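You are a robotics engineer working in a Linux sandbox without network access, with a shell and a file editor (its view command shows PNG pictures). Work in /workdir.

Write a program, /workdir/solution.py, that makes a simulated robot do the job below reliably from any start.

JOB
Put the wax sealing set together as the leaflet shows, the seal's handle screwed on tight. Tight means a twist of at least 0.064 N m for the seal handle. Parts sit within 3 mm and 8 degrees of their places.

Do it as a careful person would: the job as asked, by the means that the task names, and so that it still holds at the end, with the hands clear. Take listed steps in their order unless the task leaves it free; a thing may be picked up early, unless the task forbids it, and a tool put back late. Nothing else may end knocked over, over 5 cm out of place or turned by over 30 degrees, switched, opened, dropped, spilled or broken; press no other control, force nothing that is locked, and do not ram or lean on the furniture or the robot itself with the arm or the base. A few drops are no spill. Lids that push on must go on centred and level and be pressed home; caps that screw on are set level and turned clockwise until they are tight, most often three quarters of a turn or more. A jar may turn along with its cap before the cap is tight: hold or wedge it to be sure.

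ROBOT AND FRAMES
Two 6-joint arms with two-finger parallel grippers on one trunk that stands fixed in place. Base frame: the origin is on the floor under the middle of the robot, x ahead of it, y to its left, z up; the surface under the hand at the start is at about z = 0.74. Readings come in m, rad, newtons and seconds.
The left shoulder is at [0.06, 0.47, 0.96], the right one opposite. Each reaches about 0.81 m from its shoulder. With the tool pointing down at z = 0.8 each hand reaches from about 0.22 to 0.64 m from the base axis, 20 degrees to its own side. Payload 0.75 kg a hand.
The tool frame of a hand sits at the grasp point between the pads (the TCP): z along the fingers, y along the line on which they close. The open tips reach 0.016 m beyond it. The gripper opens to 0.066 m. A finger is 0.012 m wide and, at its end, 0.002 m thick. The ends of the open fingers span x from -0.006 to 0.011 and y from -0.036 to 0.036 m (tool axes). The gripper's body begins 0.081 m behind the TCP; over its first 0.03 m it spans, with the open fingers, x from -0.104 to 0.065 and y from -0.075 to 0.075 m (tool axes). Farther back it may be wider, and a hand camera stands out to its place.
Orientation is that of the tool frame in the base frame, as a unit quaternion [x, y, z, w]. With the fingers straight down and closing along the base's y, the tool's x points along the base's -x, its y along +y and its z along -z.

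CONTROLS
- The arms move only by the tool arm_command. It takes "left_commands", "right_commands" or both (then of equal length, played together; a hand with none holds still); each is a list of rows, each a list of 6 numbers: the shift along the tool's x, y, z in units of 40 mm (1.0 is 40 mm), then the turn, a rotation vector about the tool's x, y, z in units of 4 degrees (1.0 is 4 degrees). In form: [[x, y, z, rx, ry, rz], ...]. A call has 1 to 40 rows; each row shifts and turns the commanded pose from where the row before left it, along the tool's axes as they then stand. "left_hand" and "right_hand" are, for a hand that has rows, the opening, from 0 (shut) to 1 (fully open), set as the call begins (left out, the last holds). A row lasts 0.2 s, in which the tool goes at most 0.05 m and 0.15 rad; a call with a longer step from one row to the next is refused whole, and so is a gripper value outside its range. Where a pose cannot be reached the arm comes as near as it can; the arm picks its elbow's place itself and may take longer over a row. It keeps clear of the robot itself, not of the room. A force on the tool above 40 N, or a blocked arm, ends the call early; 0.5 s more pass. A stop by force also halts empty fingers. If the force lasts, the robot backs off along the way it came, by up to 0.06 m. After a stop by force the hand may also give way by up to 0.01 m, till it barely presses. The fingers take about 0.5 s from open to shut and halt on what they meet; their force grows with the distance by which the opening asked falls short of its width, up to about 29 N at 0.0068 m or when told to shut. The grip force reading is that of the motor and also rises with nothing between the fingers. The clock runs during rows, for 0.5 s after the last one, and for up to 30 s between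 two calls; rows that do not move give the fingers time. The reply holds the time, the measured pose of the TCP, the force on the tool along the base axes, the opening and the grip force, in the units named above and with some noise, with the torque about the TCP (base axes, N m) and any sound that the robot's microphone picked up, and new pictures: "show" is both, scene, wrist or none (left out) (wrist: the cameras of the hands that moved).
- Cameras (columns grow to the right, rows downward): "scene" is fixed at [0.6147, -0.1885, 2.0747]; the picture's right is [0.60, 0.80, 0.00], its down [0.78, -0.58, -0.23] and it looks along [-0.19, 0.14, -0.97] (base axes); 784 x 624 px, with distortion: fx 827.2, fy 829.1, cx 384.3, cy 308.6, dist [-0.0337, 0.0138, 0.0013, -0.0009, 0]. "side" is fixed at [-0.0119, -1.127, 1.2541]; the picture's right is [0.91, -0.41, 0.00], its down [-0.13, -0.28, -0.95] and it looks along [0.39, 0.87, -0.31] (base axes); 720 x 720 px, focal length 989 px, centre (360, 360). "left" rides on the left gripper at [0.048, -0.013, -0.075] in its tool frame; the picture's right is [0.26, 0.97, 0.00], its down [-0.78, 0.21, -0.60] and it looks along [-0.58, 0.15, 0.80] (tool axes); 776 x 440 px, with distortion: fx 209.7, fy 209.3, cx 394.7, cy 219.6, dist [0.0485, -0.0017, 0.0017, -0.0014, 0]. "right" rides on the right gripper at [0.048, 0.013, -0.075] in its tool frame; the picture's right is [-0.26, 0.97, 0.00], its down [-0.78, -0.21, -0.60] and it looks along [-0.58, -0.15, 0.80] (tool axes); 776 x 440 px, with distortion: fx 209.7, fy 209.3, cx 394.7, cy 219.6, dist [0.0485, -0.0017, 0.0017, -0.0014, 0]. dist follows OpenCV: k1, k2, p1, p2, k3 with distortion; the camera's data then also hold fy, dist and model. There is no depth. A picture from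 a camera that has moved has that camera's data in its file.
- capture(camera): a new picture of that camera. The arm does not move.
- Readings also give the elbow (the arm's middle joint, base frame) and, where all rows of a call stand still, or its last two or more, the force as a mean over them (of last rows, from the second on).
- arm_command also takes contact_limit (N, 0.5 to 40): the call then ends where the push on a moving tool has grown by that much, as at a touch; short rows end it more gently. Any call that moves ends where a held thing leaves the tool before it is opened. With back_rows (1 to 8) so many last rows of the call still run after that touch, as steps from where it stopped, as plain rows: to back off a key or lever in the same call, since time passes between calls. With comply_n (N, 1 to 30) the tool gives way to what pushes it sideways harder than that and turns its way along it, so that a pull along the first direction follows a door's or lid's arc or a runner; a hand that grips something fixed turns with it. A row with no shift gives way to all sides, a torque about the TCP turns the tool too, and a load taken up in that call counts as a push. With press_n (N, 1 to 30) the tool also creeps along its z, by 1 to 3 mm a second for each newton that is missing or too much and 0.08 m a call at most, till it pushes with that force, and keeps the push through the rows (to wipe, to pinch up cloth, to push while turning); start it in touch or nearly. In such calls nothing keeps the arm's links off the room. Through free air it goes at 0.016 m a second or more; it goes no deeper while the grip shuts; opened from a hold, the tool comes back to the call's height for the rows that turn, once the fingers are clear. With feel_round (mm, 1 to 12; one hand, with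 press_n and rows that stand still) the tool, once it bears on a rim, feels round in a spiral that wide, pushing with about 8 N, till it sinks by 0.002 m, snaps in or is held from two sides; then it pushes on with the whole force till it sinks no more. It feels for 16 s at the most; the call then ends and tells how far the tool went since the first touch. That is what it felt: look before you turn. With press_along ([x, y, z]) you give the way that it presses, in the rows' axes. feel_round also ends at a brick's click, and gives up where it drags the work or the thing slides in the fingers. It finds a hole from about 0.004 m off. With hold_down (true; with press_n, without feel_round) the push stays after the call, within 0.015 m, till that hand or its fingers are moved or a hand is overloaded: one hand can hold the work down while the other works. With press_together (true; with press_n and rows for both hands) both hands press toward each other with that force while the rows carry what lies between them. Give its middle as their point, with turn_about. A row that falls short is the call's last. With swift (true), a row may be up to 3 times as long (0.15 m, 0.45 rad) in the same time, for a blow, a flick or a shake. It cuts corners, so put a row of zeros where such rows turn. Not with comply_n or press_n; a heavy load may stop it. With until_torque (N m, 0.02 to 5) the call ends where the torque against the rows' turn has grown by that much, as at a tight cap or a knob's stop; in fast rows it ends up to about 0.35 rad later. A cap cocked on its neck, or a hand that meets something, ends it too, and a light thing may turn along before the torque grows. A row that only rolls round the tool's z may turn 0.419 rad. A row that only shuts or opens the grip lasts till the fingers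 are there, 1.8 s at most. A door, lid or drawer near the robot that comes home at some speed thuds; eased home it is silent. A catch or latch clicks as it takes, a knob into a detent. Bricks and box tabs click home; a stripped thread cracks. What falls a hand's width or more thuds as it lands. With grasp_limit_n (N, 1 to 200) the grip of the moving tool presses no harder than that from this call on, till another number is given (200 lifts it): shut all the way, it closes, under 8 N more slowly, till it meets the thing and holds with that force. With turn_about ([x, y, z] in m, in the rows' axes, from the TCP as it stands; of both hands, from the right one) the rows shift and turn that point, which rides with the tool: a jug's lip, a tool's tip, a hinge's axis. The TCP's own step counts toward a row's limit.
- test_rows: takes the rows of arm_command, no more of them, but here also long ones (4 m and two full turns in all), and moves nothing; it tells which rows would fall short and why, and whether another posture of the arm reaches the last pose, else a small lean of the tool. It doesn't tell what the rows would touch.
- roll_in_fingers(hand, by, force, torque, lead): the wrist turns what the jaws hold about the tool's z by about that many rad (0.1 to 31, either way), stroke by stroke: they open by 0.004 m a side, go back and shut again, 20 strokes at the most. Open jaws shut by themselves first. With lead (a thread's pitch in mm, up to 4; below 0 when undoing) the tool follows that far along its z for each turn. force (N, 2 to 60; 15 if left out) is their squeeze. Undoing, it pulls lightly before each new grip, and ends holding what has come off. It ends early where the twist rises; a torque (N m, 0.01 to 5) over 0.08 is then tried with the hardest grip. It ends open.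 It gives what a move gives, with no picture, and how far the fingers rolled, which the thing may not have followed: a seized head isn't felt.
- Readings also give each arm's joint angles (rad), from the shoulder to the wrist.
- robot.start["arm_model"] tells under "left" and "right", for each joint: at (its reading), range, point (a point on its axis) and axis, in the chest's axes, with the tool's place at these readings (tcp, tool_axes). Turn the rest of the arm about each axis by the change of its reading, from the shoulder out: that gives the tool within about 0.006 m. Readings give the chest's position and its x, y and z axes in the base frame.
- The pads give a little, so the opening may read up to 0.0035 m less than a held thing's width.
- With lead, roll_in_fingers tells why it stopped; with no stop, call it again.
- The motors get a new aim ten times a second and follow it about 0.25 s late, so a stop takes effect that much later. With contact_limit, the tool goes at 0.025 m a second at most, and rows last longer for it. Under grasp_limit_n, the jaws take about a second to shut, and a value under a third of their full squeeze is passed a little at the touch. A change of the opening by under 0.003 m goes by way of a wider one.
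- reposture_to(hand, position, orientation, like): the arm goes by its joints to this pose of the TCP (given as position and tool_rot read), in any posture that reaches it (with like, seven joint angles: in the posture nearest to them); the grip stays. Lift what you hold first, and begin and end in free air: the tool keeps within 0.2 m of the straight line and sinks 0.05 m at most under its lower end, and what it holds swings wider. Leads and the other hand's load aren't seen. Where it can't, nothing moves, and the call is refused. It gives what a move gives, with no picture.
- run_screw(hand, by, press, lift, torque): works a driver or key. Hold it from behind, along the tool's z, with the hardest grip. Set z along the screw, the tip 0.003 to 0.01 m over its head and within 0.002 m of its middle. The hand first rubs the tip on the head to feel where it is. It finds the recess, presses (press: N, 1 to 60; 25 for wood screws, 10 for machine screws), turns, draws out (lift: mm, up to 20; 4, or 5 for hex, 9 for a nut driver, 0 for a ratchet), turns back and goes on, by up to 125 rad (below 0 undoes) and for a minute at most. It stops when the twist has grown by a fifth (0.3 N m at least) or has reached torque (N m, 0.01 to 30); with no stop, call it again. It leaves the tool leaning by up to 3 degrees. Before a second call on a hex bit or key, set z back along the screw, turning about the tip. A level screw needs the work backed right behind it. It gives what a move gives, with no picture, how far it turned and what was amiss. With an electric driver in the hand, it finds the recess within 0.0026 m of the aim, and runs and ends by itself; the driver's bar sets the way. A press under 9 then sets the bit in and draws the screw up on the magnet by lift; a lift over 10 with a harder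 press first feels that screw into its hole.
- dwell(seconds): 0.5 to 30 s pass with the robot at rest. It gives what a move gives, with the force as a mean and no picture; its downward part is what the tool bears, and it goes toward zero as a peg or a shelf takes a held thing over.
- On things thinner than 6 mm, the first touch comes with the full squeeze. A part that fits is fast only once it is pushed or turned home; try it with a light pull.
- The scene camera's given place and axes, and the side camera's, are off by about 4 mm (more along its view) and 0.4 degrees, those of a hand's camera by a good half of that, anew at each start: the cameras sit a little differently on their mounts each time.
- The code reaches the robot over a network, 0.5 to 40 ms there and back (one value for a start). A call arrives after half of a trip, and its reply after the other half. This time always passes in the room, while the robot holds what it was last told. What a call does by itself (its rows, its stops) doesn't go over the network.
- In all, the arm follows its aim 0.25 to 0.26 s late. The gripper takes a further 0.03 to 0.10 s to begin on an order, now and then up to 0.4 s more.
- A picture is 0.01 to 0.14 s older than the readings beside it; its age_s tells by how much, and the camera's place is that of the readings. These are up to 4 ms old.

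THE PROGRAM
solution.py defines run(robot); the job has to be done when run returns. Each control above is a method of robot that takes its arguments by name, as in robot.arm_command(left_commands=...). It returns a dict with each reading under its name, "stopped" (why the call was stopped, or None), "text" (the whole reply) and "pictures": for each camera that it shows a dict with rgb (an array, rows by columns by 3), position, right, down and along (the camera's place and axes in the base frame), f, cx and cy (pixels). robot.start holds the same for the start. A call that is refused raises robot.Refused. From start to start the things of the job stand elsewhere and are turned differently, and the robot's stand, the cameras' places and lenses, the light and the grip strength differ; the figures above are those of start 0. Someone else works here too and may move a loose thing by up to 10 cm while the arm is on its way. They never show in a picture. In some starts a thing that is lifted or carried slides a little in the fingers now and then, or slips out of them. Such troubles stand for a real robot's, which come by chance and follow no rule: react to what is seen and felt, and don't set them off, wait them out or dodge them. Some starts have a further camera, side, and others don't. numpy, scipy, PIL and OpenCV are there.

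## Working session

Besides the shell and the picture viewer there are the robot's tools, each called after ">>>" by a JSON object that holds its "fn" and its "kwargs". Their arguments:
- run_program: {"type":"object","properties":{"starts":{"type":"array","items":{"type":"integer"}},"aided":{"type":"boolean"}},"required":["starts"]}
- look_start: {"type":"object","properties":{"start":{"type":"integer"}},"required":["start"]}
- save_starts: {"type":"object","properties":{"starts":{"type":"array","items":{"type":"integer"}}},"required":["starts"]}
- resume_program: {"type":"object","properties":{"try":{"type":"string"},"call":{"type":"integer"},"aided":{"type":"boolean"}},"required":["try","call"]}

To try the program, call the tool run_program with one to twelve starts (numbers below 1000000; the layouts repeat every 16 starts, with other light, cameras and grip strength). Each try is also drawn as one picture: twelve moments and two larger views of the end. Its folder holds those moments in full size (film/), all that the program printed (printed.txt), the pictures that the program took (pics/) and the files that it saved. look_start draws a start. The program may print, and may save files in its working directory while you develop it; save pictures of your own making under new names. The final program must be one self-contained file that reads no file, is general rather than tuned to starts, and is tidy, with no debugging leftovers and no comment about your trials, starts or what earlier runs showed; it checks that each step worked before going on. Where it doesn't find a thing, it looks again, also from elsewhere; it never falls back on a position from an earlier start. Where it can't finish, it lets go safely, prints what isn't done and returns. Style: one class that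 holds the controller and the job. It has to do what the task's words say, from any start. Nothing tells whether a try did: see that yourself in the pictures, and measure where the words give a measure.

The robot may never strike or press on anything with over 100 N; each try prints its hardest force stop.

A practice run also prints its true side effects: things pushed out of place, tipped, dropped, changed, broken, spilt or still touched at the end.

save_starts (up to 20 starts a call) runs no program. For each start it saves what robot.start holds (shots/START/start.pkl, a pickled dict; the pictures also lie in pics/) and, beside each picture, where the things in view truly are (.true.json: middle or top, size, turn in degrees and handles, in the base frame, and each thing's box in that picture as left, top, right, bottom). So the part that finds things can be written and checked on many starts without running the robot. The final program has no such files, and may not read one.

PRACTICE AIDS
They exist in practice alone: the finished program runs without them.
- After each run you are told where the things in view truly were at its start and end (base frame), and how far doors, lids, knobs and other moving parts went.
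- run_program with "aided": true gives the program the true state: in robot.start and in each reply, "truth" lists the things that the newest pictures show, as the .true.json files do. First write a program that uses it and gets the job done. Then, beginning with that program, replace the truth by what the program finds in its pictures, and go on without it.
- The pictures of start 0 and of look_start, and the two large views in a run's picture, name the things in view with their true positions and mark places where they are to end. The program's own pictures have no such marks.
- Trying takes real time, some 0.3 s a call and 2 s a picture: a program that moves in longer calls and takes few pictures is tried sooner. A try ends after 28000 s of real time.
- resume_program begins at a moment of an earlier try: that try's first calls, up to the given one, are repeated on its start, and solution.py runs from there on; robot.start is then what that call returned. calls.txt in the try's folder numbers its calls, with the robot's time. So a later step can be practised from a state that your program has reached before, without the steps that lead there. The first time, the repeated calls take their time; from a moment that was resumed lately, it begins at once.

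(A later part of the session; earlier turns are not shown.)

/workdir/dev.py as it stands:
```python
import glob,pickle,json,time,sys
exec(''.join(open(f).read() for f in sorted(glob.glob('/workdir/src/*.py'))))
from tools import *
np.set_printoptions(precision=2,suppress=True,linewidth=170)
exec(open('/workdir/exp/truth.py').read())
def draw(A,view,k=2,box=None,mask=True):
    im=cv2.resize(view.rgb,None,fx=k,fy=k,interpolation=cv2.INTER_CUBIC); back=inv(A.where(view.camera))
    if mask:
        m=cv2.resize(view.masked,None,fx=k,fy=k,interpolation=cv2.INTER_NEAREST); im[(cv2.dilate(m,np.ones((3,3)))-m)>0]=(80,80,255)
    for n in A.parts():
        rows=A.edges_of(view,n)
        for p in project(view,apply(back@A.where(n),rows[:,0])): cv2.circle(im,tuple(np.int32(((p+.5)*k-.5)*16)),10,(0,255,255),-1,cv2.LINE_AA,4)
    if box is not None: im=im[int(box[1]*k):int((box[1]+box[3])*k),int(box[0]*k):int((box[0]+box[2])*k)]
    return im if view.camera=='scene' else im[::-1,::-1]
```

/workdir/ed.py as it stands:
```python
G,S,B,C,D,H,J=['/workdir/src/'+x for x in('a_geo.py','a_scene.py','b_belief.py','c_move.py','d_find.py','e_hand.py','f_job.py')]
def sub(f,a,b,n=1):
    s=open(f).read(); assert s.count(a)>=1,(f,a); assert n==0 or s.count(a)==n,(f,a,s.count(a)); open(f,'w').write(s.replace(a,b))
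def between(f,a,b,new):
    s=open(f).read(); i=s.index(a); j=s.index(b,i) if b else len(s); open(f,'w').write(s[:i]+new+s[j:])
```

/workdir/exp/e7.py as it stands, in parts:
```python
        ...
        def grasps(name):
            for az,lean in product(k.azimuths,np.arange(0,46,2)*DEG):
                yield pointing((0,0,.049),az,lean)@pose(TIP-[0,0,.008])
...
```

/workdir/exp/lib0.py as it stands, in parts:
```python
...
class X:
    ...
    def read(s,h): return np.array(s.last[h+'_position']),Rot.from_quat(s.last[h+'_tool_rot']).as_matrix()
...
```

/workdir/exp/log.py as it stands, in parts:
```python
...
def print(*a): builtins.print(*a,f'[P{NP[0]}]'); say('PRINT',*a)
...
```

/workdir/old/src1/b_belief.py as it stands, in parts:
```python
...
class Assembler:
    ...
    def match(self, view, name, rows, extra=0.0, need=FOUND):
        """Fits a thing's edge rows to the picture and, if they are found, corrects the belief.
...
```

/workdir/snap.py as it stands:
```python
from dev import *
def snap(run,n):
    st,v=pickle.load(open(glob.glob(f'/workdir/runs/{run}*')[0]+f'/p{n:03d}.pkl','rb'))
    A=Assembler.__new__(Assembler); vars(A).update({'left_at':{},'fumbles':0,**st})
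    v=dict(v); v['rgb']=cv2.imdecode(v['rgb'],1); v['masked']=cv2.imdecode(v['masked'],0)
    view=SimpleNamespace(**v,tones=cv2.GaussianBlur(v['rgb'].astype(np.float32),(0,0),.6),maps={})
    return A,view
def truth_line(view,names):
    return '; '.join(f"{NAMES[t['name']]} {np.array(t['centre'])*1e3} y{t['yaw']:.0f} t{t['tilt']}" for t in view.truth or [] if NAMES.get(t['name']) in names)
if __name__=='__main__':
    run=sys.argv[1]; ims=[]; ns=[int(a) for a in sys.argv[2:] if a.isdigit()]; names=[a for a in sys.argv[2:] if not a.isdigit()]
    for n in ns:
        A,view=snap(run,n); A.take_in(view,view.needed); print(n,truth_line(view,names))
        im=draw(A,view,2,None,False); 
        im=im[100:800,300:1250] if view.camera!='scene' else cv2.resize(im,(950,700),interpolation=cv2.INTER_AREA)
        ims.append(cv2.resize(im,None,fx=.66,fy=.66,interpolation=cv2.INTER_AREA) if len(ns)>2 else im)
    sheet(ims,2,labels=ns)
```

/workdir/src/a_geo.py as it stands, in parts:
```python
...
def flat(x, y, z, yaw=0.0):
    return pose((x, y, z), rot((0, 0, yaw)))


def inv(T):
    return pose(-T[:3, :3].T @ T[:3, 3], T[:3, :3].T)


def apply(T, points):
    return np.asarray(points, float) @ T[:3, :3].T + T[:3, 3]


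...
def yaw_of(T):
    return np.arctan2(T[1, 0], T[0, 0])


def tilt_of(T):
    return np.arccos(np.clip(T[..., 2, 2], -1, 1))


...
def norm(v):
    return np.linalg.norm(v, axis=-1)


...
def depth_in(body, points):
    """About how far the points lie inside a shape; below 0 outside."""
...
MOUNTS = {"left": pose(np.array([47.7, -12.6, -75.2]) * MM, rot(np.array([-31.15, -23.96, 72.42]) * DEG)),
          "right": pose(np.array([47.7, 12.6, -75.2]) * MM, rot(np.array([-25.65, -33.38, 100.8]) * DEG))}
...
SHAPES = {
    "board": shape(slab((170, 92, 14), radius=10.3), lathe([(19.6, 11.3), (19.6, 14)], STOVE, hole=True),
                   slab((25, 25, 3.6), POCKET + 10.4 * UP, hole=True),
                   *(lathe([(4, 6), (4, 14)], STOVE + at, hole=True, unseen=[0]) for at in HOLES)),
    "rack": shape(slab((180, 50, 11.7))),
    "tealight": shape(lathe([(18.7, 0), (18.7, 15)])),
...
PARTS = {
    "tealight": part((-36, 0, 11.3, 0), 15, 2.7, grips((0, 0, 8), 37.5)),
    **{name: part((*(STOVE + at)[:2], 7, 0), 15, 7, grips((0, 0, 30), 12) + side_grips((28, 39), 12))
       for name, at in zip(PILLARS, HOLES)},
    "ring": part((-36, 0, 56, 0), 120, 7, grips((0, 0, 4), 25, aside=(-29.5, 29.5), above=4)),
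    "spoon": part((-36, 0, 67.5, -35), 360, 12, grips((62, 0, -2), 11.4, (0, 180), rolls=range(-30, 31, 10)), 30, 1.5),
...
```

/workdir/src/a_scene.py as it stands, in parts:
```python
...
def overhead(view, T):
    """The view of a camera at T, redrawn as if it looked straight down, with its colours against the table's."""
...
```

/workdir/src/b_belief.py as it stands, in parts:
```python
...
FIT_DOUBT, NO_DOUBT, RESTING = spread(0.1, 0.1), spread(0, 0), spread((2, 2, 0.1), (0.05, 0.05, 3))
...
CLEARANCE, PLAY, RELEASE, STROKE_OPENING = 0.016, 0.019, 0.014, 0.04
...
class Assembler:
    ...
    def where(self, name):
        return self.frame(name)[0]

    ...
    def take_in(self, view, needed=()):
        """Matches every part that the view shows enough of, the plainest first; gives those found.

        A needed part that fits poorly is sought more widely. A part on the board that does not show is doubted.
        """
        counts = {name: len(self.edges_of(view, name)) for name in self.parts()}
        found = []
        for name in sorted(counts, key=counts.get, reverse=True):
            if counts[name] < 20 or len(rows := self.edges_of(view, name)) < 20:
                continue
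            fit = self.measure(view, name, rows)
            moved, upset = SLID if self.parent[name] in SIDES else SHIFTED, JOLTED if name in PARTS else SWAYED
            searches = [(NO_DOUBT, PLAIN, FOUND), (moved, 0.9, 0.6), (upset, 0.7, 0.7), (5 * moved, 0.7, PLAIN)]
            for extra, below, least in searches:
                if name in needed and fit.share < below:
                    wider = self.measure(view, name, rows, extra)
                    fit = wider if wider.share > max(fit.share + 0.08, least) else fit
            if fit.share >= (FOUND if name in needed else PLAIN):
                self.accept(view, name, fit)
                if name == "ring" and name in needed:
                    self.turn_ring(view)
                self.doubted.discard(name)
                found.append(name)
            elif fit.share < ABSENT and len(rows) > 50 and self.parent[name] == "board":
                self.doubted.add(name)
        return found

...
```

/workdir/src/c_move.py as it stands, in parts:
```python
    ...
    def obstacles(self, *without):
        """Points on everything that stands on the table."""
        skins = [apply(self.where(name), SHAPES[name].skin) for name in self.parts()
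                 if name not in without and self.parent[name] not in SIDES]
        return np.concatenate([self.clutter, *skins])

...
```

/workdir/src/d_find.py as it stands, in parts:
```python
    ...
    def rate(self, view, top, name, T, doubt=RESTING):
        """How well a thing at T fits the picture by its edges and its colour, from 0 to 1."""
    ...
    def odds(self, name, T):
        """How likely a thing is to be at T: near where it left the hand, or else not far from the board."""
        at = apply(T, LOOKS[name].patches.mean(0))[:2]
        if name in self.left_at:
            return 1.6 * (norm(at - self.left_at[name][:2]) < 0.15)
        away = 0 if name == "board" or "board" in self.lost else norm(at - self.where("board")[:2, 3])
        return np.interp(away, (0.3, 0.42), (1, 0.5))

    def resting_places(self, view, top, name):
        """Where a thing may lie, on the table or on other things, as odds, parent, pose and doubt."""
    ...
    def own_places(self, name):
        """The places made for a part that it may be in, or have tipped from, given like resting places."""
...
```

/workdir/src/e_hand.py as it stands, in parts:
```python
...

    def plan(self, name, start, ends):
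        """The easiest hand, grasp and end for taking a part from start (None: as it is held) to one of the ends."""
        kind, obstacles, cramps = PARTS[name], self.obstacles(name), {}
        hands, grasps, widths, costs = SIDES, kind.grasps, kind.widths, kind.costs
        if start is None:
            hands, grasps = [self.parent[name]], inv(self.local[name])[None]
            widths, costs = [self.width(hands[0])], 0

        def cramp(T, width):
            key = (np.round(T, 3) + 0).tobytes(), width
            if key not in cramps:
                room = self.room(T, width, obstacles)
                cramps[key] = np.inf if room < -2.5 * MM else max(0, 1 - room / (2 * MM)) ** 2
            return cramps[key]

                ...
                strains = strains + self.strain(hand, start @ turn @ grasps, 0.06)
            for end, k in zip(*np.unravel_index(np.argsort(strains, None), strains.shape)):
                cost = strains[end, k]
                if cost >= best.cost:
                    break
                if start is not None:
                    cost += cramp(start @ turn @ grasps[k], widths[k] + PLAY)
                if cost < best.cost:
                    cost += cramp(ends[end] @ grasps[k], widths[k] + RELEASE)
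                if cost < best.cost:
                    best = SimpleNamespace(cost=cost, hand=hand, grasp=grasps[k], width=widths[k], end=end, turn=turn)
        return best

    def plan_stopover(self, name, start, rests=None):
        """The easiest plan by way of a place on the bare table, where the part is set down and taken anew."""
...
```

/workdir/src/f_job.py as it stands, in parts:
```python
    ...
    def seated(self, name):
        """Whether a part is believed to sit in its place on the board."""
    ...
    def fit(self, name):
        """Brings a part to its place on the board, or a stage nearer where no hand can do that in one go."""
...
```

```bash
cd /workdir && n=$(grep -n ">fit handle" runs/032_start135/log.txt | head -1 | cut -d: -f1); tail -n +$n runs/032_start135/log.txt | grep -v "^ *c \[\|^ *s \[\|>travel\|>settle" | cut -c1-190 | head -130
```

```text
>fit handle  #347 t523/995
 plan handle cost=1.841 hand=left grasp=[-3.6 -6.2 60. ]/-120/145 width=0.0235 end=23 turn=[0. 0. 0.]/0/0
 >take handle cost=1.841 hand=left grasp=[-3.6 -6.2 60. ]/-120/145 width=0.0235 end=23 turn=[0. 0. 0.]/0/0  #347 t523/996
  P71 #354 han/117:90+88
  P72 #357 han/227:91
  P73 #360 han/230:94
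  P74 #372 han/175:67 han/175:69+69+70+67
    held handle [27.  -0.1 51.1] ax[-32.9   0.2] yaw-115.2 on board [-272.4  -95.9   22.6] ax[ 0.4 -0.2] yaw105.5 w 0.0219
 <take True
 plan handle cost=0.8844 hand=left grasp=[-3.5 -6.3 57.3]/-120/145 width=0.0219 end=23 turn=[0. 0. 0.]/0/0
 >put handle board [54.   0.  27.3]/-15/0  #372 t565/1039
  P75 #377 spo/275:77 han/174:88+89 rin/167:80 boa/71:87+82 hea/72:62
    held handle [27.1 -0.1 51.3] ax[-33.2   0.2] yaw-115.4 on board [53.1 -1.1 50.4] ax[ 0.3 -0.1] yaw-15.5 w 0.0219
  P76 #380 spo/364:73 rin/176:82 han/174:80+81 boa/66:86+76 hea/42:67
    held handle [27.1 -0.2 51.3] ax[-33.1   0.2] yaw-115.4 on board [53.3  0.2 37.3] ax[ 0.  -0.1] yaw-14.7 w 0.0219
  P77 #385 spo/358:71 han/174:80+87 rin/172:87 boa/67:85+76 hea/30:73
    held handle [27.1 -0.1 51.2] ax[-33.1   0.2] yaw-115.5 on board [54.5  1.  33.1] ax[ 0.2 -0.4] yaw-14.9 w 0.0219
  >sink left [518.2 -53.5 824.9]/134/145 [27.1 -0.1 51.2] 0.0037 0.6  #385 t586/1079
  P78 #397 spo/353:71 rin/176:82 han/174:80+84 boa/66:79+94(3mmW)
    held handle [27.6 -0.1 50.4] ax[-33.6   0. ] yaw-115.0 on board [56.8 -0.6 28.4] ax[0.9 0.5] yaw-15.1 w 0.0219
  P79 #402 spo/279:17 han/228:23 han/228:25+28+37+34 rin/168:86(4mm) boa/79:85 hea/47:79
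     handle on board [53.3 -0.2 27.8] ax[-0.5 -0.2] yaw-15.4 board [526.1  -3.1 740.8] ax[-0.4 -0. ] yaw-90.5
PRINT Step failed: not where it should be: handle
>recover  #402 t603/1115
 >survey  #405 t609/1119
  P80 #412 boa/118:80(5mm) rac/112:79 spo/102:36 han/76:37 rin/73:88 hea/44:91
  spot handle False
  P81 #418 spo/216:65 rin/198:89(3mm) boa/187:95 han/80:29 hea/30:97
  spot handle False
  P82 #422 spo/159:36 boa/158:71 rac/125:98 rin/116:86 han/75:43 hea/25:88
  spot board False
  spot handle (None, '[509.8  20.9 811.3] ax[-8.8 -1.4] yaw24.6')
doubted ['handle', 'spoon']
>inspect  #422 t693/1243
 P83 #426 spo/173:55 spo/173:58+92(3mmW) boa/151:100 rin/118:84 han/113:39 hea/60:88
    spoon on board [-34.4   1.4  67.8] ax[ 0.  -1.4] yaw-49.1 
>fit spoon  #426 t721/1263
 plan spoon cost=0.407 hand=right grasp=[65.  -0.  15.7]/-0/160 width=0.0114 end=0 turn=[0. 0. 0.]/0/0
 >take spoon cost=0.407 hand=right grasp=[65.  -0.  15.7]/-0/160 width=0.0114 end=0 turn=[0. 0. 0.]/0/0  #426 t721/1263
  P84 #432 boa/280:98 rin/184:81 spo/177:75+75 han/118:32 rac/101:83 hea/76:86 pil3/24:75
     spoon on board [-34.4   1.8  67.5] ax[-0.1 -0.9] yaw-49.8 
  P85 #435 spo/311:79+80 boa/295:97 han/229:31 rac/156:83 hea/78:85 rin/72:94
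     spoon on board [-34.5   1.9  67.5] ax[ 0.2 -0.8] yaw-49.9 
  P86 #438 spo/308:67 boa/282:98 han/229:32 rac/166:88 hea/78:83 rin/77:99
  P87 #444 boa/256:89 spo/202:86+85 rac/185:100 han/59:29 hea/76:83 rin/39:69
    held spoon [-58.5  -0.7  36.8] ax[-17.2  -0.6] yaw-0.1 on board [-31.1   1.6  67.8] ax[ 0.5 -1. ] yaw-50.1 w 0.0103
 <take True
 plan spoon cost=0.1496 hand=right grasp=[66.8 -1.  17.5]/0/162 width=0.0103 end=0 turn=[0. 0. 0.]/0/0
 >put spoon board [-36.    0.   67.5]/-35/0  #444 t758/1304
  P88 #449 boa/274:97 spo/219:79+79 rac/136:97 hea/76:91 rin/63:73
    held spoon [-58.4  -0.7  37. ] ax[-17.4   0.7] yaw-0.1 on board [-36.7   1.2 101.6] ax[-0.6 -1.4] yaw-34.7 w 0.0103
  P89 #452 boa/282:98 spo/218:74 spo/218:73+74 rac/131:98 hea/76:91 han/33:39 rin/20:90
    held spoon [-58.4  -0.5  37.1] ax[-17.4   0.5] yaw-0.2 on board [-37.   -1.3  87.2] ax[0.1 0. ] yaw-34.8 w 0.0103
  P90 #459 boa/274:97 spo/221:76+74 rac/132:100 hea/76:95 han/28:36 rin/21:86
    held spoon [-58.4  -0.6  37.1] ax[-17.4   0.2] yaw-0.1 on board [-36.8  -0.4  81.9] ax[-0.3  0.3] yaw-34.7 w 0.0103
  >sink right [487.5 -24.4 826.9]/-125/162 [-29.8  -0.6  28. ] 0.012 0.6  #459 t776/1335
  P91 #476 boa/266:91 spo/205:59 spo/205:60+82(6mmW) rac/141:100 hea/76:89 rin/33:79 han/37:46
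    held spoon [-58.8  -0.3  30.9] ax[-14.  -1.] yaw0.0 on board [-35.3  -1.5  71.7] ax[ 3.6 -1.1] yaw-35.0 w 0.0103
  >sink right [488.9 -22.5 824.8]/-124/166 [-29.7  -0.3  23.5] 0.012 0.6  #476 t790/1360
  P92 #479 boa/251:92 spo/214:63 spo/214:62+68+71+67 rac/143:100 hea/76:88 han/32:28 rin/34:71
    held spoon [-59.   -1.2  30.7] ax[-12.3  -0.6] yaw0.5 on board [-33.9  -0.4  68.6] ax[ 3.6 -2.4] yaw-35.4 w 0.0104
  P93 #484 boa/254:93 spo/167:28 spo/167:30+29+34+38 han/123:31 rac/119:98 hea/76:92 rin/63:68
     spoon on board [-36.   -0.   67.5] ax[-0.  0.] yaw-35.5 
PRINT Step failed: not where it should be: spoon
>recover  #484 t800/1383
 >survey  #486 t804/1386
  P94 #492 boa/143:93 rin/123:81 han/119:39 spo/86:48 rac/43:100 pil2/28:89 hea/26:65
  spot spoon False
  P95 #498 boa/216:94 spo/185:35 rac/140:98 rin/125:80 han/116:32 hea/52:87
  spot spoon False
  P96 #502 boa/160:96 spo/140:49 rac/125:99 rin/115:78 han/68:63 hea/38:92
  spot spoon (None, '[505.   -7.7 824.9] ax[-35.7 -31.2] yaw-138.7')
doubted ['spoon']
>inspect  #502 t897/1517
>fit spoon  #502 t897/1517
 plan spoon cost=4.762 hand=right grasp=[62.1 -2.7 15.2]/2/166 width=0.0114 end=0 turn=[0. 0. 0.]/0/0
 >plan_stopover spoon [505.   -7.7 824.9]/-139/56  #502 t897/1517
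 <plan_stopover cost=1.949 hand=right grasp=[56.2 -2.7 15.2]/174/149 width=0.0114 end=0 turn=[0. 0. 0.]/0/0 place=[ 450. -120.  755.]/135/7
 >take spoon cost=1.949 hand=right grasp=[56.2 -2.7 15.2]/174/149 width=0.0114 end=0 turn=[0. 0. 0.]/0/0 place=[ 450. -120.  755.]/135/7  #502 t897/1526
  P97 #506 spo/218:78+69(4mm) rin/162:92 boa/133:84 han/110:27 rac/106:98 hea/67:82
 <take False
>fit spoon  #506 t934/1549
 plan spoon cost=5.062 hand=left grasp=[59.2 -5.  13.6]/-0/160 width=0.0114 end=0 turn=[0. 0. 0.]/0/0
 >plan_stopover spoon [507.1  -7.5 822.4]/-139/56  #506 t934/1549
 <plan_stopover cost=1.658 hand=left grasp=[57.6 -2.7 15.4]/175/153 width=0.0114 end=0 turn=[0. 0. 0.]/0/0 place=[345.  60. 755.]/-77/7
 >take spoon cost=1.658 hand=left grasp=[57.6 -2.7 15.4]/175/153 width=0.0114 end=0 turn=[0. 0. 0.]/0/0 place=[345.  60. 755.]/-77/7  #506 t934/1558
  P98 #513 spo/217:80+78 han/73:44 boa/133:100 rin/117:79 hea/53:77 rac/42:100
  P99 #516 boa/198:99 spo/147:79+80 han/128:35 rin/112:90 hea/88:90 rac/61:97
  P100 #519 spo/330:75 boa/186:98 rin/81:91 hea/79:87 pil3/39:95 rac/31:87
  P101 #531 spo/238:87+87 boa/178:100 rin/94:93 hea/79:87 rac/61:100 pil3/39:87
    held spoon [ 58.5  -0.6 -10.6] ax[-23.8   8.2] yaw179.4 on board [  1.1 -22.   90.4] ax[ 14.3 -45.3] yaw-51.0 w 0.0106
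 <take True
 >put spoon None [345.  60. 755.]/-77/7  #531 t989/1608
  P102 #536 spo/234:82+80 rac/185:97 rin/143:95 boa/140:87 han/50:34 tea/47:98 pil2/46:78 pil3/47:96
    held spoon [ 58.5  -0.4 -10.5] ax[-23.7   8.1] yaw179.5 on board [ -66.  -178.6   37.4] ax[6.1 1.4] yaw12.9 w 0.0106
  P103 #539 rac/237:99 spo/235:85+74 boa/106:87 rin/101:94 tea/74:106 pil3/43:86 han/40:42 pil2/38:92
    held spoon [ 58.5  -0.4 -10.6] ax[-23.8   8. ] yaw179.5 on board [ -65.9 -181.8   22.6] ax[6.3 1.5] yaw12.8 w 0.0106
  P104 #542 rac/258:100 spo/234:79+68 boa/97:87 rin/89:91 tea/74:111 pil3/40:92 pil2/35:74 han/32:59
    held spoon [ 58.5  -0.4 -10.5] ax[-23.8   8.2] yaw179.4 on board [ -66.9 -182.6   18.7] ax[6.6 2. ] yaw13.0 w 0.0106
  >sink left [356.1   2.2 764.7]/99/160 [31.3 -0.1  2.1] 0 3  #542 t1007/1633
  P105 #545 rac/257:100 spo/234:75 spo/234:69+68 boa/94:89 rin/76:80 tea/73:101 pil3/37:86 pil2/32:81 han/30:50
    held spoon [ 58.5  -0.4 -10.4] ax[-23.7   8.1] yaw179.7 on board [ -66.9 -181.7   15.9] ax[6.6 2. ] yaw12.8 w 0.0106
  P106 #550 spo/261:80+82 boa/149:87 rin/133:95 rac/125:99 pil2/49:71 tea/47:101 pil3/45:96 han/39:51
>fit spoon  #550 t1016/1645
 plan spoon cost=0.5728 hand=right grasp=[63.6 -0.  15.7]/-0/165 width=0.0114 end=0 turn=[0. 0. 0.]/0/0
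 >take spoon cost=0.5728 hand=right grasp=[63.6 -0.  15.7]/-0/165 width=0.0114 end=0 turn=[0. 0. 0.]/0/0  #550 t1016/1645
  P107 #557 spo/232:90(3mm) rac/221:98 boa/166:89 tea/47:96 pil3/46:78 rin/45:82 pil2/29:79
  P108 #560 spo/395:90+90 rac/151:95 boa/140:91 tea/48:86 pil3/28:96 rin/22:100
  P109 #563 spo/396:86 rac/130:92 boa/113:91 tea/44:97
  P110 #574 spo/231:87+88 boa/119:88 rac/55:91 tea/46:82 rin/36:97 pil2/31:90
    held spoon [-57.5   0.1  30.9] ax[-15.1   0.3] yaw-0.1 on board [ -65.6 -181.7   24.3] ax[5.  3.3] yaw12.5 w 0.0105
 <take True
 plan spoon cost=0.212 hand=right grasp=[63.6  0.  14.7]/-0/165 width=0.0105 end=0 turn=[0. 0. 0.]/0/0
 >put spoon board [-36.    0.   67.5]/-35/0  #574 t1054/1683
  P111 #579 boa/289:96 spo/223:78+73 rac/133:100 hea/76:89 han/36:56 rin/26:77
    held spoon [-57.2   0.2  30.7] ax[-14.5  -0. ] yaw-0.1 on board [-33.6  -3.5  91.5] ax[0.3 0.1] yaw-34.9 w 0.0105
  P112 #582 boa/277:94 spo/224:77+75 rac/134:99 hea/76:91 han/30:27 rin/26:69
    held spoon [-57.1   0.1  30.6] ax[-14.6   0.1] yaw0.0 on board [-35.3  -0.6  91.5] ax[ 0.1 -0.4] yaw-35.0 w 0.0105
  P113 #589 boa/269:93 spo/226:70 spo/226:70+70 rac/143:100 hea/76:93 han/41:46 rin/21:86
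    held spoon [-57.2   0.1  30.7] ax[-14.6   0.2] yaw0.0 on board [-36.3  -0.4  81.7] ax[-0.3 -0.1] yaw-35.0 w 0.0105
  >sink right [490.2 -21.1 824.5]/-125/165 [-28.1   0.1  23. ] 0.012 0.6  #589 t1075/1710
  P114 #598 boa/251:90 spo/216:78+79 rac/157:99 hea/76:91 han/68:28 rin/26:88
    held spoon [-57.5  -0.2  29.6] ax[-13.6   0.3] yaw-0.1 on board [-37.1  -0.   67.6] ax[ 0.7 -0.8] yaw-34.7 w 0.0105
  P115 #603 boa/247:94 spo/169:73 spo/169:83+73 rac/134:98 han/129:39 hea/76:91 rin/57:89
     spoon on board [-37.    0.1  67.6] ax[0.3 0.3] yaw-34.7 
>fit handle  #603 t1088/1728
 plan handle cost=0.6372 hand=right grasp=[-2.6 -1.5 60.7]/-150/160 width=0.0235 end=7 turn=[0. 0. 0.]/0/0
 >take handle cost=0.6372 hand=right grasp=[-2.6 -1.5 60.7]/-150/160 width=0.0235 end=7 turn=[0. 0. 0.]/0/0  #603 t1088/1728
  P116 #607 rin/193:87 han/113:40 han/113:51+51+42+52 spo/107:83 rac/64:97 boa/54:100
PRINT Step failed: not where it should be: handle
```

```bash
cd /workdir && export OMP_NUM_THREADS=1 OPENBLAS_NUM_THREADS=1; python snap.py 032_start135 77 78 79 83 handle head board spoon; n=$(grep -n ">fit handle" runs/032_start135/log.txt | head -1 | cut -d: -f1); tail -n +$n runs/032_start135/log.txt | sed -n 22,52p | cut -c1-170
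```

```text
77 board [524.   2. 747.] y-89 t0; spoon [501.   6. 805.] y-124 t0; head [525. -52. 761.] y-179 t0; handle [524. -52. 808.] y156 t0
78 board [524.   2. 747.] y-89 t0; spoon [501.   6. 805.] y-124 t0; head [525. -52. 761.] y-179 t0; handle [524. -52. 804.] y155 t1
79 board [524.   2. 747.] y-89 t0; spoon [495.  11. 805.] y-139 t0; head [525. -51. 761.] y-179 t0; handle [ 433. -178.  751.] y118 t83
83 board [524.   2. 747.] y-89 t0; spoon [495.  11. 805.] y-139 t0; head [525. -51. 761.] y-179 t0; handle [ 433. -178.  751.] y118 t83
 >put handle board [54.   0.  27.3]/-15/0  #372 t565/1039
  >travel left [518.  -53.4 846.4]/134/145  #372 t565/1039
  P75 #377 spo/275:77 han/174:88+89 rin/167:80 boa/71:87+82 hea/72:62
    held handle [27.1 -0.1 51.3] ax[-33.2   0.2] yaw-115.4 on board [53.1 -1.1 50.4] ax[ 0.3 -0.1] yaw-15.5 w 0.0219
  P76 #380 spo/364:73 rin/176:82 han/174:80+81 boa/66:86+76 hea/42:67
    held handle [27.1 -0.2 51.3] ax[-33.1   0.2] yaw-115.4 on board [53.3  0.2 37.3] ax[ 0.  -0.1] yaw-14.7 w 0.0219
  >settle left [518.1 -53.4 831.6]/134/145 [27.1 -0.2 51.3] 0.6  #380 t582/1070
   c [-0.1 -0.5 -2.3] went [-0.6 -0.4 -2.2] F [-6.5  9.   2.5]
   c [ 0.3 -0.3 -0.8] went [ 0.2 -0.4 -3.4] F [-10.8  13.8   0.6]
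   c [ 0.2 -0.   1.6] went [0.3 0.2 1. ] F [-9.1 10.5  2. ]
  P77 #385 spo/358:71 han/174:80+87 rin/172:87 boa/67:85+76 hea/30:73
    held handle [27.1 -0.1 51.2] ax[-33.1   0.2] yaw-115.5 on board [54.5  1.  33.1] ax[ 0.2 -0.4] yaw-14.9 w 0.0219
  >sink left [518.2 -53.5 824.9]/134/145 [27.1 -0.1 51.2] 0.0037 0.6  #385 t586/1079
   c [-0.7  0.4 -0.1] went [-0.5  0.3 -0.5] F [-0.1 -0.1  1.6]
   c [-0.3  0.2 -2.2] went [-0.  -0.8 -0.1] F [-4.6  5.5  2.7]
   c [-0.3  0.7  0. ] went [-0.6 -0.6 -0.2] F [-4.4  5.5  1.5]
   c [0.1 1.1 0. ] went [ 0.4  1.2 -0.7] F [ 4.5 -4.5  1.5]
   c [-0.2  0.3 -2.2] went [ 0.6 -0.3 -1.9] F [0.9 0.5 5. ]
   c [-0.6  0.6  0. ] went [-0.5  0.4 -0. ] F [-3.6  4.   3.6]
   c [-0.3  0.3 -2.2] went [-0.3  0.4  0.3] F [ 3.7 -3.9  3.3]
   c [-0.  -0.  -2.2] went [ 0.2 -0.1 -0.1] F [ 1.  -3.5  6. ]
   c [-0.2  0.1 -2.2] went [ 0.1 -0.1  0. ] F [ 0.4 -1.   5.9]
   c [-0.3  0.1 -2.2] went [ 0.6 -0.8 -0.3] F [-6.4  6.2  4.5]
  P78 #397 spo/353:71 rin/176:82 han/174:80+84 boa/66:79+94(3mmW)
    held handle [27.6 -0.1 50.4] ax[-33.6   0. ] yaw-115.0 on board [56.8 -0.6 28.4] ax[0.9 0.5] yaw-15.1 w 0.0219
  P79 #402 spo/279:17 han/228:23 han/228:25+28+37+34 rin/168:86(4mm) boa/79:85 hea/47:79
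     handle on board [53.3 -0.2 27.8] ax[-0.5 -0.2] yaw-15.4 board [526.1  -3.1 740.8] ax[-0.4 -0. ] yaw-90.5
PRINT Step failed: not where it should be: handle
>recover  #402 t603/1115
 >survey  #405 t609/1119
  >travel left [262.8 460.1 986.5]/-178/180  #405 t609/1119
```

View /workdir/v/a.png

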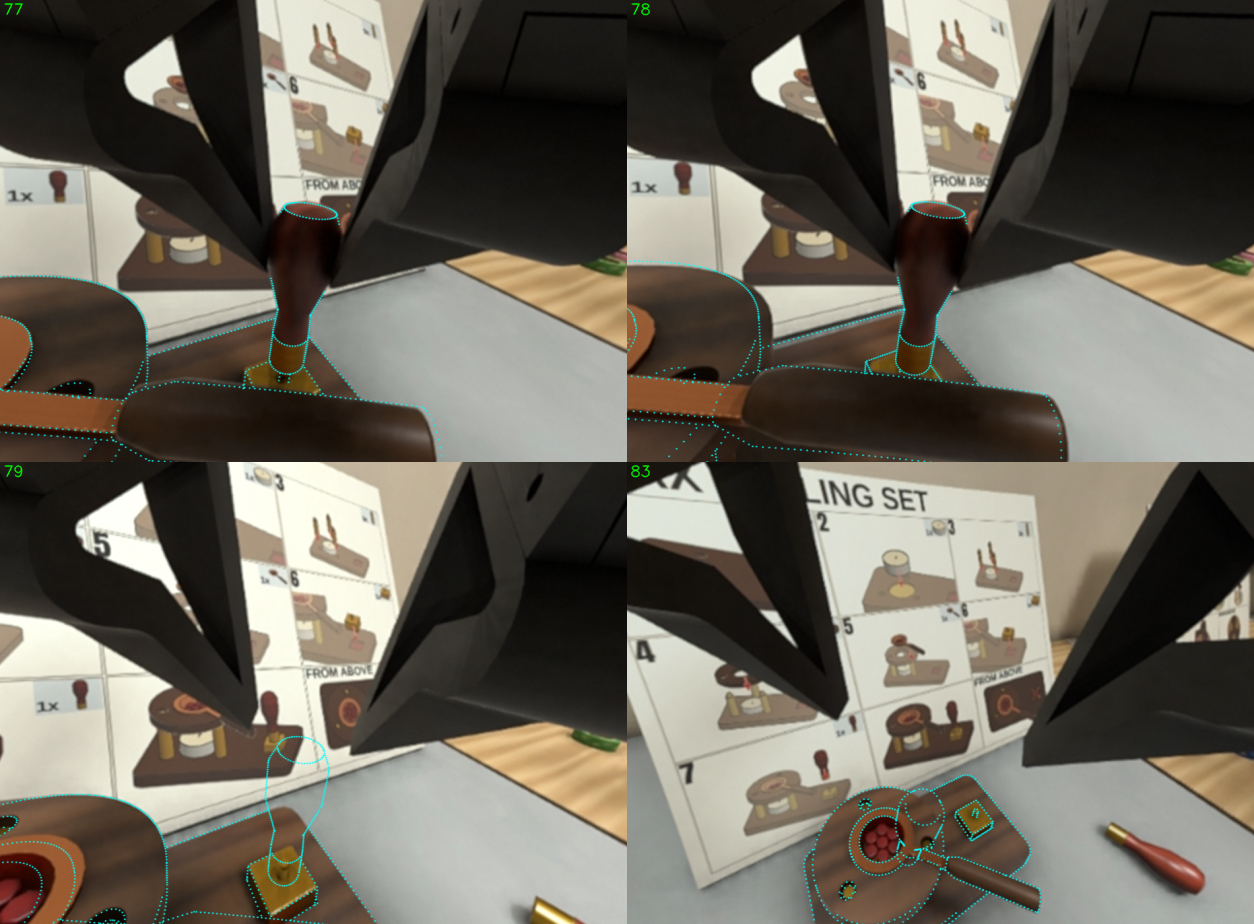

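```bash
cd /workdir && export OMP_NUM_THREADS=1 OPENBLAS_NUM_THREADS=1; cat > t44.py <<'E'
import glob,re,sys
for d in sys.argv[2:]:
  for f in sorted(glob.glob(f'runs/{d}*/log.txt')):
    L=open(f).read().split('\n'); i=0
    while i<len(L):
        if L[i].strip().startswith('>put '+sys.argv[1]) and 'None' not in L[i]:
            j=i+1; ps=[]; tr=''
            while j<len(L) and L[j].startswith('  '):
                if '>travel' in L[j]: tr=L[j].split()[1][0]+L[j].split(']')[1].split()[0]
                if L[j].strip().startswith('P'): ps.append(j)
                j+=1
            if len(ps)>2:
                p=ps[-2]; s=L[p]
                print(f.split('/')[1].replace('start',''),tr,len(ps),s.split()[0],' '.join(re.findall(r'(?:hea|boa)/\S+',s)),re.search(r'on board (\[.*?\])',L[p+1])[1] if 'on board' in L[p+1] else '')
        i+=1
E
python t44.py handle 030 031 032; python snap.py 032_start135 90 91 92 93 spoon ring board
```

```text
030_109 r/-135/150 5 P127 boa/239:85+85 hea/53:40 [52.7  0.5 27.5]
030_110 r/-139/156 21 P110 boa/222:94 hea/47:40 [53.   0.8 28.1]
030_81 r/-151/170 5 P76 boa/189:93 hea/64:95 [53.2  0.8 27.3]
030_83 l/134/150 5 P76 boa/93:91 hea/40:65 [54.2  0.6 27.6]
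030_84 r/-135/165 5 P76 boa/170:96 hea/77:66 [53.   0.8 27.8]
030_85 l/123/139 5 P76 boa/127:98 [54.5  0.8 27.7]
030_86 r/-127/150 5 P95 boa/236:91 hea/66:82 [53.   1.1 27.3]
030_87 l/134/145 5 P78 boa/75:100 [53.9  0.1 27.2]
030_89 l/142/165 5 P126 boa/210:94 hea/67:90 [53.7 -0.4 28. ]
030_90 l/144/165 5 P76 boa/214:91 hea/73:67 [53.1 -0.5 27.5]
030_91 l/138/165 5 P85 boa/225:88+88 hea/52:79 [54.5 -0.5 27.6]
030_92 l/132/155 5 P94 boa/138:75+85(1mmW) hea/52:87 [54.  -0.1 27. ]
031_100 r/-135/165 5 P76 boa/182:95 hea/57:88 [54.5  0.4 28. ]
031_102 r/-126/150 5 P94 boa/234:79+72 hea/53:72 [53.7 -0.5 27.4]
031_104 r/-137/176 5 P86 boa/163:97 hea/69:64 [53.2  0.5 27. ]
031_105 l/157/160 5 P96 boa/275:95 hea/51:90 [53.3 -0.5 27.5]
031_108 l/132/155 5 P103 boa/147:86+93 hea/53:85 [53.7  0.2 26.7]
031_111 r/-129/175 5 P85 boa/163:96 hea/60:80 [54.1  0.9 26.8]
031_111 r/-144/170 5 P102 boa/173:93 hea/57:56 [53.9  0.7 29.3]
031_111 r/-113/145 5 P130 boa/199:81+81 hea/51:25 [53.6  1.9 27.4]
031_111 r/-144/170 5 P145 boa/181:87+88 hea/48:46 [55.   0.5 27.2]
031_121 l/142/165 5 P94 boa/217:94 hea/61:90 [53.7  0.  27.5]
031_125 r/-137/146 5 P107 boa/228:92 hea/60:88 [53.2  0.7 27.6]
031_126 r/-139/160 5 P89 boa/213:90 hea/49:59 [53.5 -0.3 27.3]
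031_95 r/-145/175 5 P88 boa/178:99 hea/57:91 [53.3  0.4 27.1]
031_96 r/-139/160 5 P76 boa/224:97 hea/49:92 [53.3 -0.1 27.6]
031_99 l/133/150 5 P76 boa/84:93 hea/48:44 [55.1  1.  27.9]
032_111 r/-142/175 5 P85 boa/174:96 hea/62:92 [54.3 -0.1 27.7]
032_127 r/-144/175 5 P87 boa/179:97 hea/63:95 [53.2  0.9 26.6]
032_128 r/-139/160 5 P76 boa/190:96 hea/49:53 [53.2  0.9 27.5]
032_129 r/-135/170 5 P85 boa/171:97 hea/67:72 [53.2  0.9 27. ]
032_130 l/122/139 5 P78 boa/123:96 [53.8 -0.  27.6]
032_131 l/121/150 5 P91 boa/80:99 hea/44:93 [54.6  0.5 26.9]
032_132 r/-134/165 5 P83 boa/183:91 hea/74:85 [53.7  0.4 28.6]
032_135 l/134/145 5 P78 boa/66:79+94(3mmW) [56.8 -0.6 28.4]
032_135 r/167/129 5 P132 boa/160:96 hea/100:68 [53.   0.6 27.1]
032_138 l/143/165 5 P76 boa/206:91 hea/75:89 [53.4 -0.2 27.1]
032_140 l/134/155 5 P115 boa/128:86+87 hea/51:61 [54.4  1.1 27.1]
032_141 r/-135/151 5 P96 boa/227:89+88 hea/67:85 [53.6  0.3 27.5]
032_142 r/-139/160 5 P96 boa/200:93 hea/50:24 [53.5  0.4 27.9]
90 board [524.   2. 747.] y-89 t0; ring [523.  38. 801.] y-89 t0; spoon [499.   4. 822.] y-124 t2
91 board [524.   2. 747.] y-89 t0; ring [523.  38. 802.] y-89 t0; spoon [499.   4. 808.] y-124 t4
92 board [524.   2. 747.] y-89 t0; ring [523.  38. 801.] y-89 t0; spoon [499.   3. 807.] y-124 t8
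93 board [524.   2. 747.] y-89 t0; ring [523.  38. 801.] y-89 t0; spoon [490. -15. 789.] y-138 t56
```

View /workdir/v/a.png

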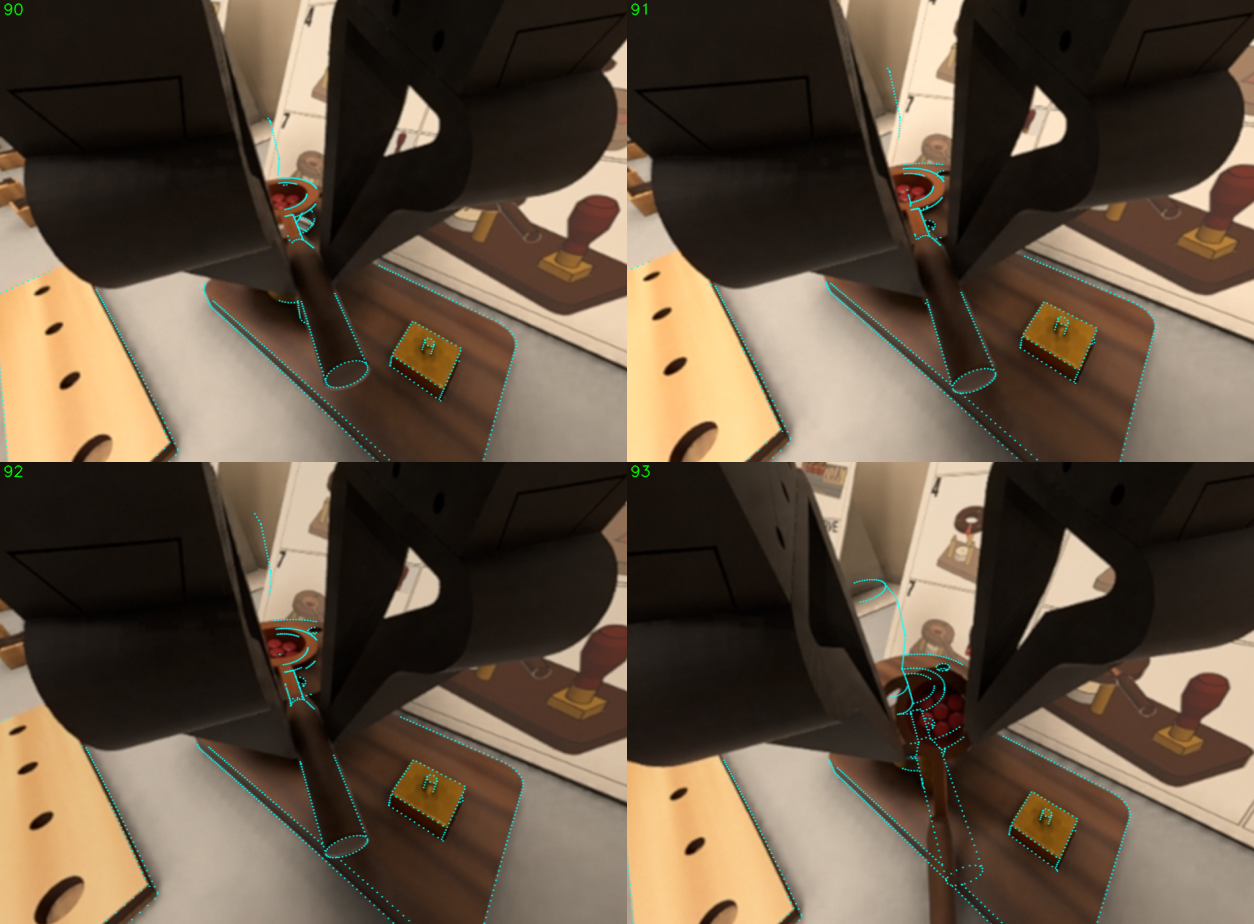

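```bash
cd /workdir && export OMP_NUM_THREADS=1 OPENBLAS_NUM_THREADS=1; cat > t45.py <<'E'
from snap import *
import re
rows=[]
for d in ['030','031','032']:
  for f in sorted(glob.glob(f'runs/{d}*/log.txt')):
    L=open(f).read().split('\n')
    for i in range(len(L)):
        m=re.match(r'>put (head|handle) board',L[i].strip())
        if m:
            j=i+1; ps=[]
            while j<len(L) and L[j].startswith('  '):
                if L[j].strip().startswith('P'): ps.append(j)
                j+=1
            if len(ps)>2:
                n=int(L[ps[-2]].split()[0][1:]); A,v=snap(f.split('/')[1],n)
                eye=A.where(v.camera)[:3,3]; pt=A.where(m[1])[:3,3]
                sk=apply(A.where('spoon'),SHAPES['spoon'].skin); al=A.obstacles(m[1],'head')
                line=pt+np.linspace(0.3,1,12)[:,None]*(eye-pt)
                rows.append((cKDTree(sk).query(line)[0].min()*1e3,cKDTree(al).query(line)[0].min()*1e3,f.split('/')[1],m[1],v.camera,' '.join(re.findall(r'(?:hea|boa)/\S+',L[ps[-2]]))))
for r in sorted(rows)[:26]: print('%.0f %.0f'%r[:2],*r[2:])
print(len(rows))
E
python t45.py
```

```text
1 1 032_start135 handle right camera boa/160:96 hea/100:68
1 1 030_start85 handle left camera boa/127:98
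2 2 032_start130 handle left camera boa/123:96
2 2 030_start87 handle left camera boa/75:100
5 5 032_start135 handle left camera boa/66:79+94(3mmW)
8 8 030_start83 handle left camera boa/93:91 hea/40:65
8 8 032_start131 handle left camera boa/80:99 hea/44:93
11 11 031_start99 handle left camera boa/84:93 hea/48:44
11 11 030_start92 handle left camera boa/138:75+85(1mmW) hea/52:87
13 13 032_start140 handle left camera boa/128:86+87 hea/51:61
14 14 031_start108 handle left camera boa/147:86+93 hea/53:85
15 15 031_start95 head right camera boa/197:91 hea/120:86+86
17 17 032_start111 head right camera boa/188:95 hea/126:89+87
18 18 030_start86 head right camera boa/182:98 hea/134:83+83
19 19 031_start111 head right camera boa/184:96 hea/96:89+88
29 29 031_start96 handle right camera boa/224:97 hea/49:92
31 31 032_start128 handle right camera boa/190:96 hea/49:53
31 31 030_start110 handle right camera boa/222:94 hea/47:40
32 32 030_start81 handle right camera boa/189:93 hea/64:95
33 33 030_start109 handle right camera boa/239:85+85 hea/53:40
34 34 031_start111 handle right camera boa/181:87+88 hea/48:46
34 34 031_start102 handle right camera boa/234:79+72 hea/53:72
34 23 032_start128 head right camera boa/203:86+85 hea/83:87+87
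34 34 032_start111 handle right camera boa/174:96 hea/62:92
34 34 032_start127 handle right camera boa/179:97 hea/63:95
34 25 031_start96 head right camera boa/217:91 hea/112:95
79
```

```bash
cd /workdir && export OMP_NUM_THREADS=1 OPENBLAS_NUM_THREADS=1; cat > /tmp/e.py <<'E'
import sys; sys.path.insert(0,'/workdir')
from ed import *
sub(H,'''    def plan(self, name, start, ends):
''','''    def blindness(self, hand, T, point):
        """A cost for the seated spoon's standing between a point and the camera of a hand at T."""
        if not self.seated("spoon"):
            return 0.0
        sight = point + np.linspace(0.3, 1, 12)[:, None] * (apply(T, MOUNTS[hand][:3, 3]) - point)
        return 3 * max(0, 1 + depth_in(SHAPES["spoon"], apply(inv(self.where("spoon")), sight)).max() / 0.016)

    def plan(self, name, start, ends):
''')
sub(H,'''                    cost += cramp(ends[end] @ grasps[k], widths[k] + RELEASE)
''','''                    cost += cramp(ends[end] @ grasps[k], widths[k] + RELEASE)
                    cost += (name != "spoon") * self.blindness(hand, ends[end] @ grasps[k], ends[end, :3, 3])
''')
sub(B,'''                    fit = wider if wider.share > max(fit.share + 0.08, least) else fit
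''','''                    fit = wider if wider.share > max(fit.share + max(0.08, 12 / len(rows)), least) else fit
''')
E
python /tmp/e.py; cat > t46.py <<'E'
from snap import *
import re,time
for d in sys.argv[1:]:
  for f in sorted(glob.glob(f'runs/{d}*/log.txt')):
    L=open(f).read().split('\n'); last=0
    for i,l in enumerate(L):
        if l.strip().startswith('P') and l.split()[0][1:].isdigit(): last=int(l.split()[0][1:])
        if l.startswith('>fit handle'):
            A,v=snap(f.split('/')[1],last); A.take_in(v,v.needed); A.lost=set(); A.local['head']=flat(*PARTS['head'].seats[0,:3,3],0); name='handle'
            p=A.plan(name,A.where(name),A.where('board')@PARTS[name].seats); s=''
            T=A.where('board')@PARTS[name].seats[p.end]@p.grasp if p.cost<1e9 else None
            if T is not None: s=f'{p.hand} lean {180-np.degrees(tilt_of(T)):.0f} yaw {np.degrees(yaw_of(T)):.0f} blind {A.blindness(p.hand,T,(T@inv(p.grasp))[:3,3]):.2f}'
            if p.cost>2.5: s+=f' stop {A.plan_stopover(name,A.where(name)).cost:.2f}'
            print(f.split('/')[1],L[i+1].split()[2:4],'-> %.2f'%p.cost,s); break
E
python t46.py 030 032
```

```text
030_start109 ['cost=2.54', 'hand=left'] -> 4.36 left lean 45 yaw -29 blind 0.00 stop 1.26
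030_start110 ['cost=2.632', 'hand=left'] -> 4.22 left lean 45 yaw -34 blind 0.00 stop 1.26
030_start81 ['cost=0.1967', 'hand=right'] -> 0.20 right lean 10 yaw -135 blind 0.00
030_start83 ['cost=1.392', 'hand=left'] -> 2.33 left lean 30 yaw 104 blind 0.59
030_start84 ['cost=0.2096', 'hand=right'] -> 0.21 right lean 15 yaw -135 blind 0.00
030_start85 ['cost=1.919', 'hand=left'] -> 3.48 left lean 40 yaw -42 blind 0.00 stop 0.24
030_start86 ['cost=1.098', 'hand=right'] -> 1.10 right lean 30 yaw -126 blind 0.00
030_start87 ['cost=1.808', 'hand=left'] -> 3.22 left lean 35 yaw -61 blind 0.00 stop 0.37
030_start89 ['cost=0.3697', 'hand=left'] -> 0.37 left lean 15 yaw 142 blind 0.00
030_start90 ['cost=0.2117', 'hand=left'] -> 0.21 left lean 15 yaw 143 blind 0.00
030_start91 ['cost=0.2718', 'hand=left'] -> 0.27 left lean 15 yaw 138 blind 0.00
030_start92 ['cost=1.09', 'hand=left'] -> 1.31 left lean 25 yaw 147 blind 0.14
032_start111 ['cost=0.0506', 'hand=right'] -> 0.05 right lean 5 yaw -144 blind 0.00
032_start127 ['cost=0.05908', 'hand=right'] -> 0.06 right lean 5 yaw -144 blind 0.00
032_start128 ['cost=0.3731', 'hand=right'] -> 0.37 right lean 20 yaw -139 blind 0.00
032_start129 ['cost=0.1853', 'hand=right'] -> 0.19 right lean 10 yaw -135 blind 0.00
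032_start130 ['cost=2.142', 'hand=left'] -> 3.59 left lean 40 yaw -42 blind 0.00 stop 0.36
032_start131 ['cost=1.399', 'hand=left'] -> 2.41 left lean 30 yaw 106 blind 0.74
032_start132 ['cost=0.2082', 'hand=right'] -> 0.21 right lean 15 yaw -135 blind 0.00
032_start135 ['cost=1.841', 'hand=left'] -> 3.24 left lean 35 yaw -61 blind 0.00 stop 0.30
032_start138 ['cost=0.2092', 'hand=left'] -> 0.21 left lean 15 yaw 143 blind 0.00
032_start140 ['cost=1.11', 'hand=left'] -> 1.43 left lean 30 yaw 162 blind 0.02
032_start141 ['cost=2.552', 'hand=left'] -> 4.15 left lean 45 yaw -30 blind 0.00 stop 1.38
032_start142 ['cost=2.63', 'hand=left'] -> 4.26 left lean 45 yaw -34 blind 0.00 stop 1.16
```

```bash
cd /workdir && export OMP_NUM_THREADS=1 OPENBLAS_NUM_THREADS=1; cat > /tmp/e.py <<'E'
import sys; sys.path.insert(0,'/workdir')
from ed import *
sub(H,".max() / 0.016)",".max() / 0.024)")
sub(D,'''        if name in self.left_at:
            return 1.6 * (norm(at - self.left_at[name][:2]) < 0.15)
''','''        if name in self.left_at:
            return np.interp(norm(at - self.left_at[name][:2]), (0.12, 0.3), (1.6, 0))
''')
E
python /tmp/e.py; python t46.py 032; cat > t47.py <<'E'
from snap import *
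for n in (80,81,82):
    A,v=snap('032_start135',n); A.take_in(v); top=overhead(v,A.where(v.camera)); name='handle'
    rated=[(odds*A.rate(v,top,name,A.where(p)@T,RESTING if p else d),odds,p,T) for odds,p,T,d in [*A.own_places(name),*A.resting_places(v,top,name)]]
    for s,o,p,T in sorted(rated,key=lambda r:-r[0])[:3]: print(n,'%.2f %.2f'%(s,o),p,(T[:3,3]*1e3).round(),np.degrees(tilt_of(T)).round())
E
python t47.py
```

```text
032_start111 ['cost=0.0506', 'hand=right'] -> 0.05 right lean 5 yaw -144 blind 0.00
032_start127 ['cost=0.05908', 'hand=right'] -> 0.06 right lean 5 yaw -144 blind 0.00
032_start128 ['cost=0.3731', 'hand=right'] -> 0.37 right lean 20 yaw -139 blind 0.00
032_start129 ['cost=0.1853', 'hand=right'] -> 0.19 right lean 10 yaw -135 blind 0.00
032_start130 ['cost=2.142', 'hand=left'] -> 3.59 left lean 40 yaw -42 blind 0.00 stop 0.36
032_start131 ['cost=1.399', 'hand=left'] -> 2.83 left lean 30 yaw -29 blind 0.00 stop 0.20
032_start132 ['cost=0.2082', 'hand=right'] -> 0.21 right lean 15 yaw -135 blind 0.00
032_start135 ['cost=1.841', 'hand=left'] -> 3.24 left lean 35 yaw -61 blind 0.00 stop 0.30
032_start138 ['cost=0.2092', 'hand=left'] -> 0.21 left lean 15 yaw 143 blind 0.00
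032_start140 ['cost=1.11', 'hand=left'] -> 2.20 left lean 25 yaw 162 blind 0.53
032_start141 ['cost=2.552', 'hand=left'] -> 4.15 left lean 45 yaw -30 blind 0.00 stop 1.38
032_start142 ['cost=2.63', 'hand=left'] -> 4.26 left lean 45 yaw -34 blind 0.00 stop 1.16
80 0.00 1.30 board [54.  0. 27.] 0.0
80 0.00 0.96 None [542. -51. 772.] 52.0
80 0.00 0.80 None [525. -84. 740.] 0.0
81 0.00 1.30 board [54.  0. 27.] 0.0
81 0.00 0.96 None [507.  18. 811.] 58.0
81 0.00 0.80 None [480.  -1. 740.] 0.0
82 0.92 1.17 None [ 464. -174.  747.] 84.0
82 0.35 0.96 None [503.  22. 806.] 0.0
82 0.29 0.96 None [514.  77. 818.] 90.0
```

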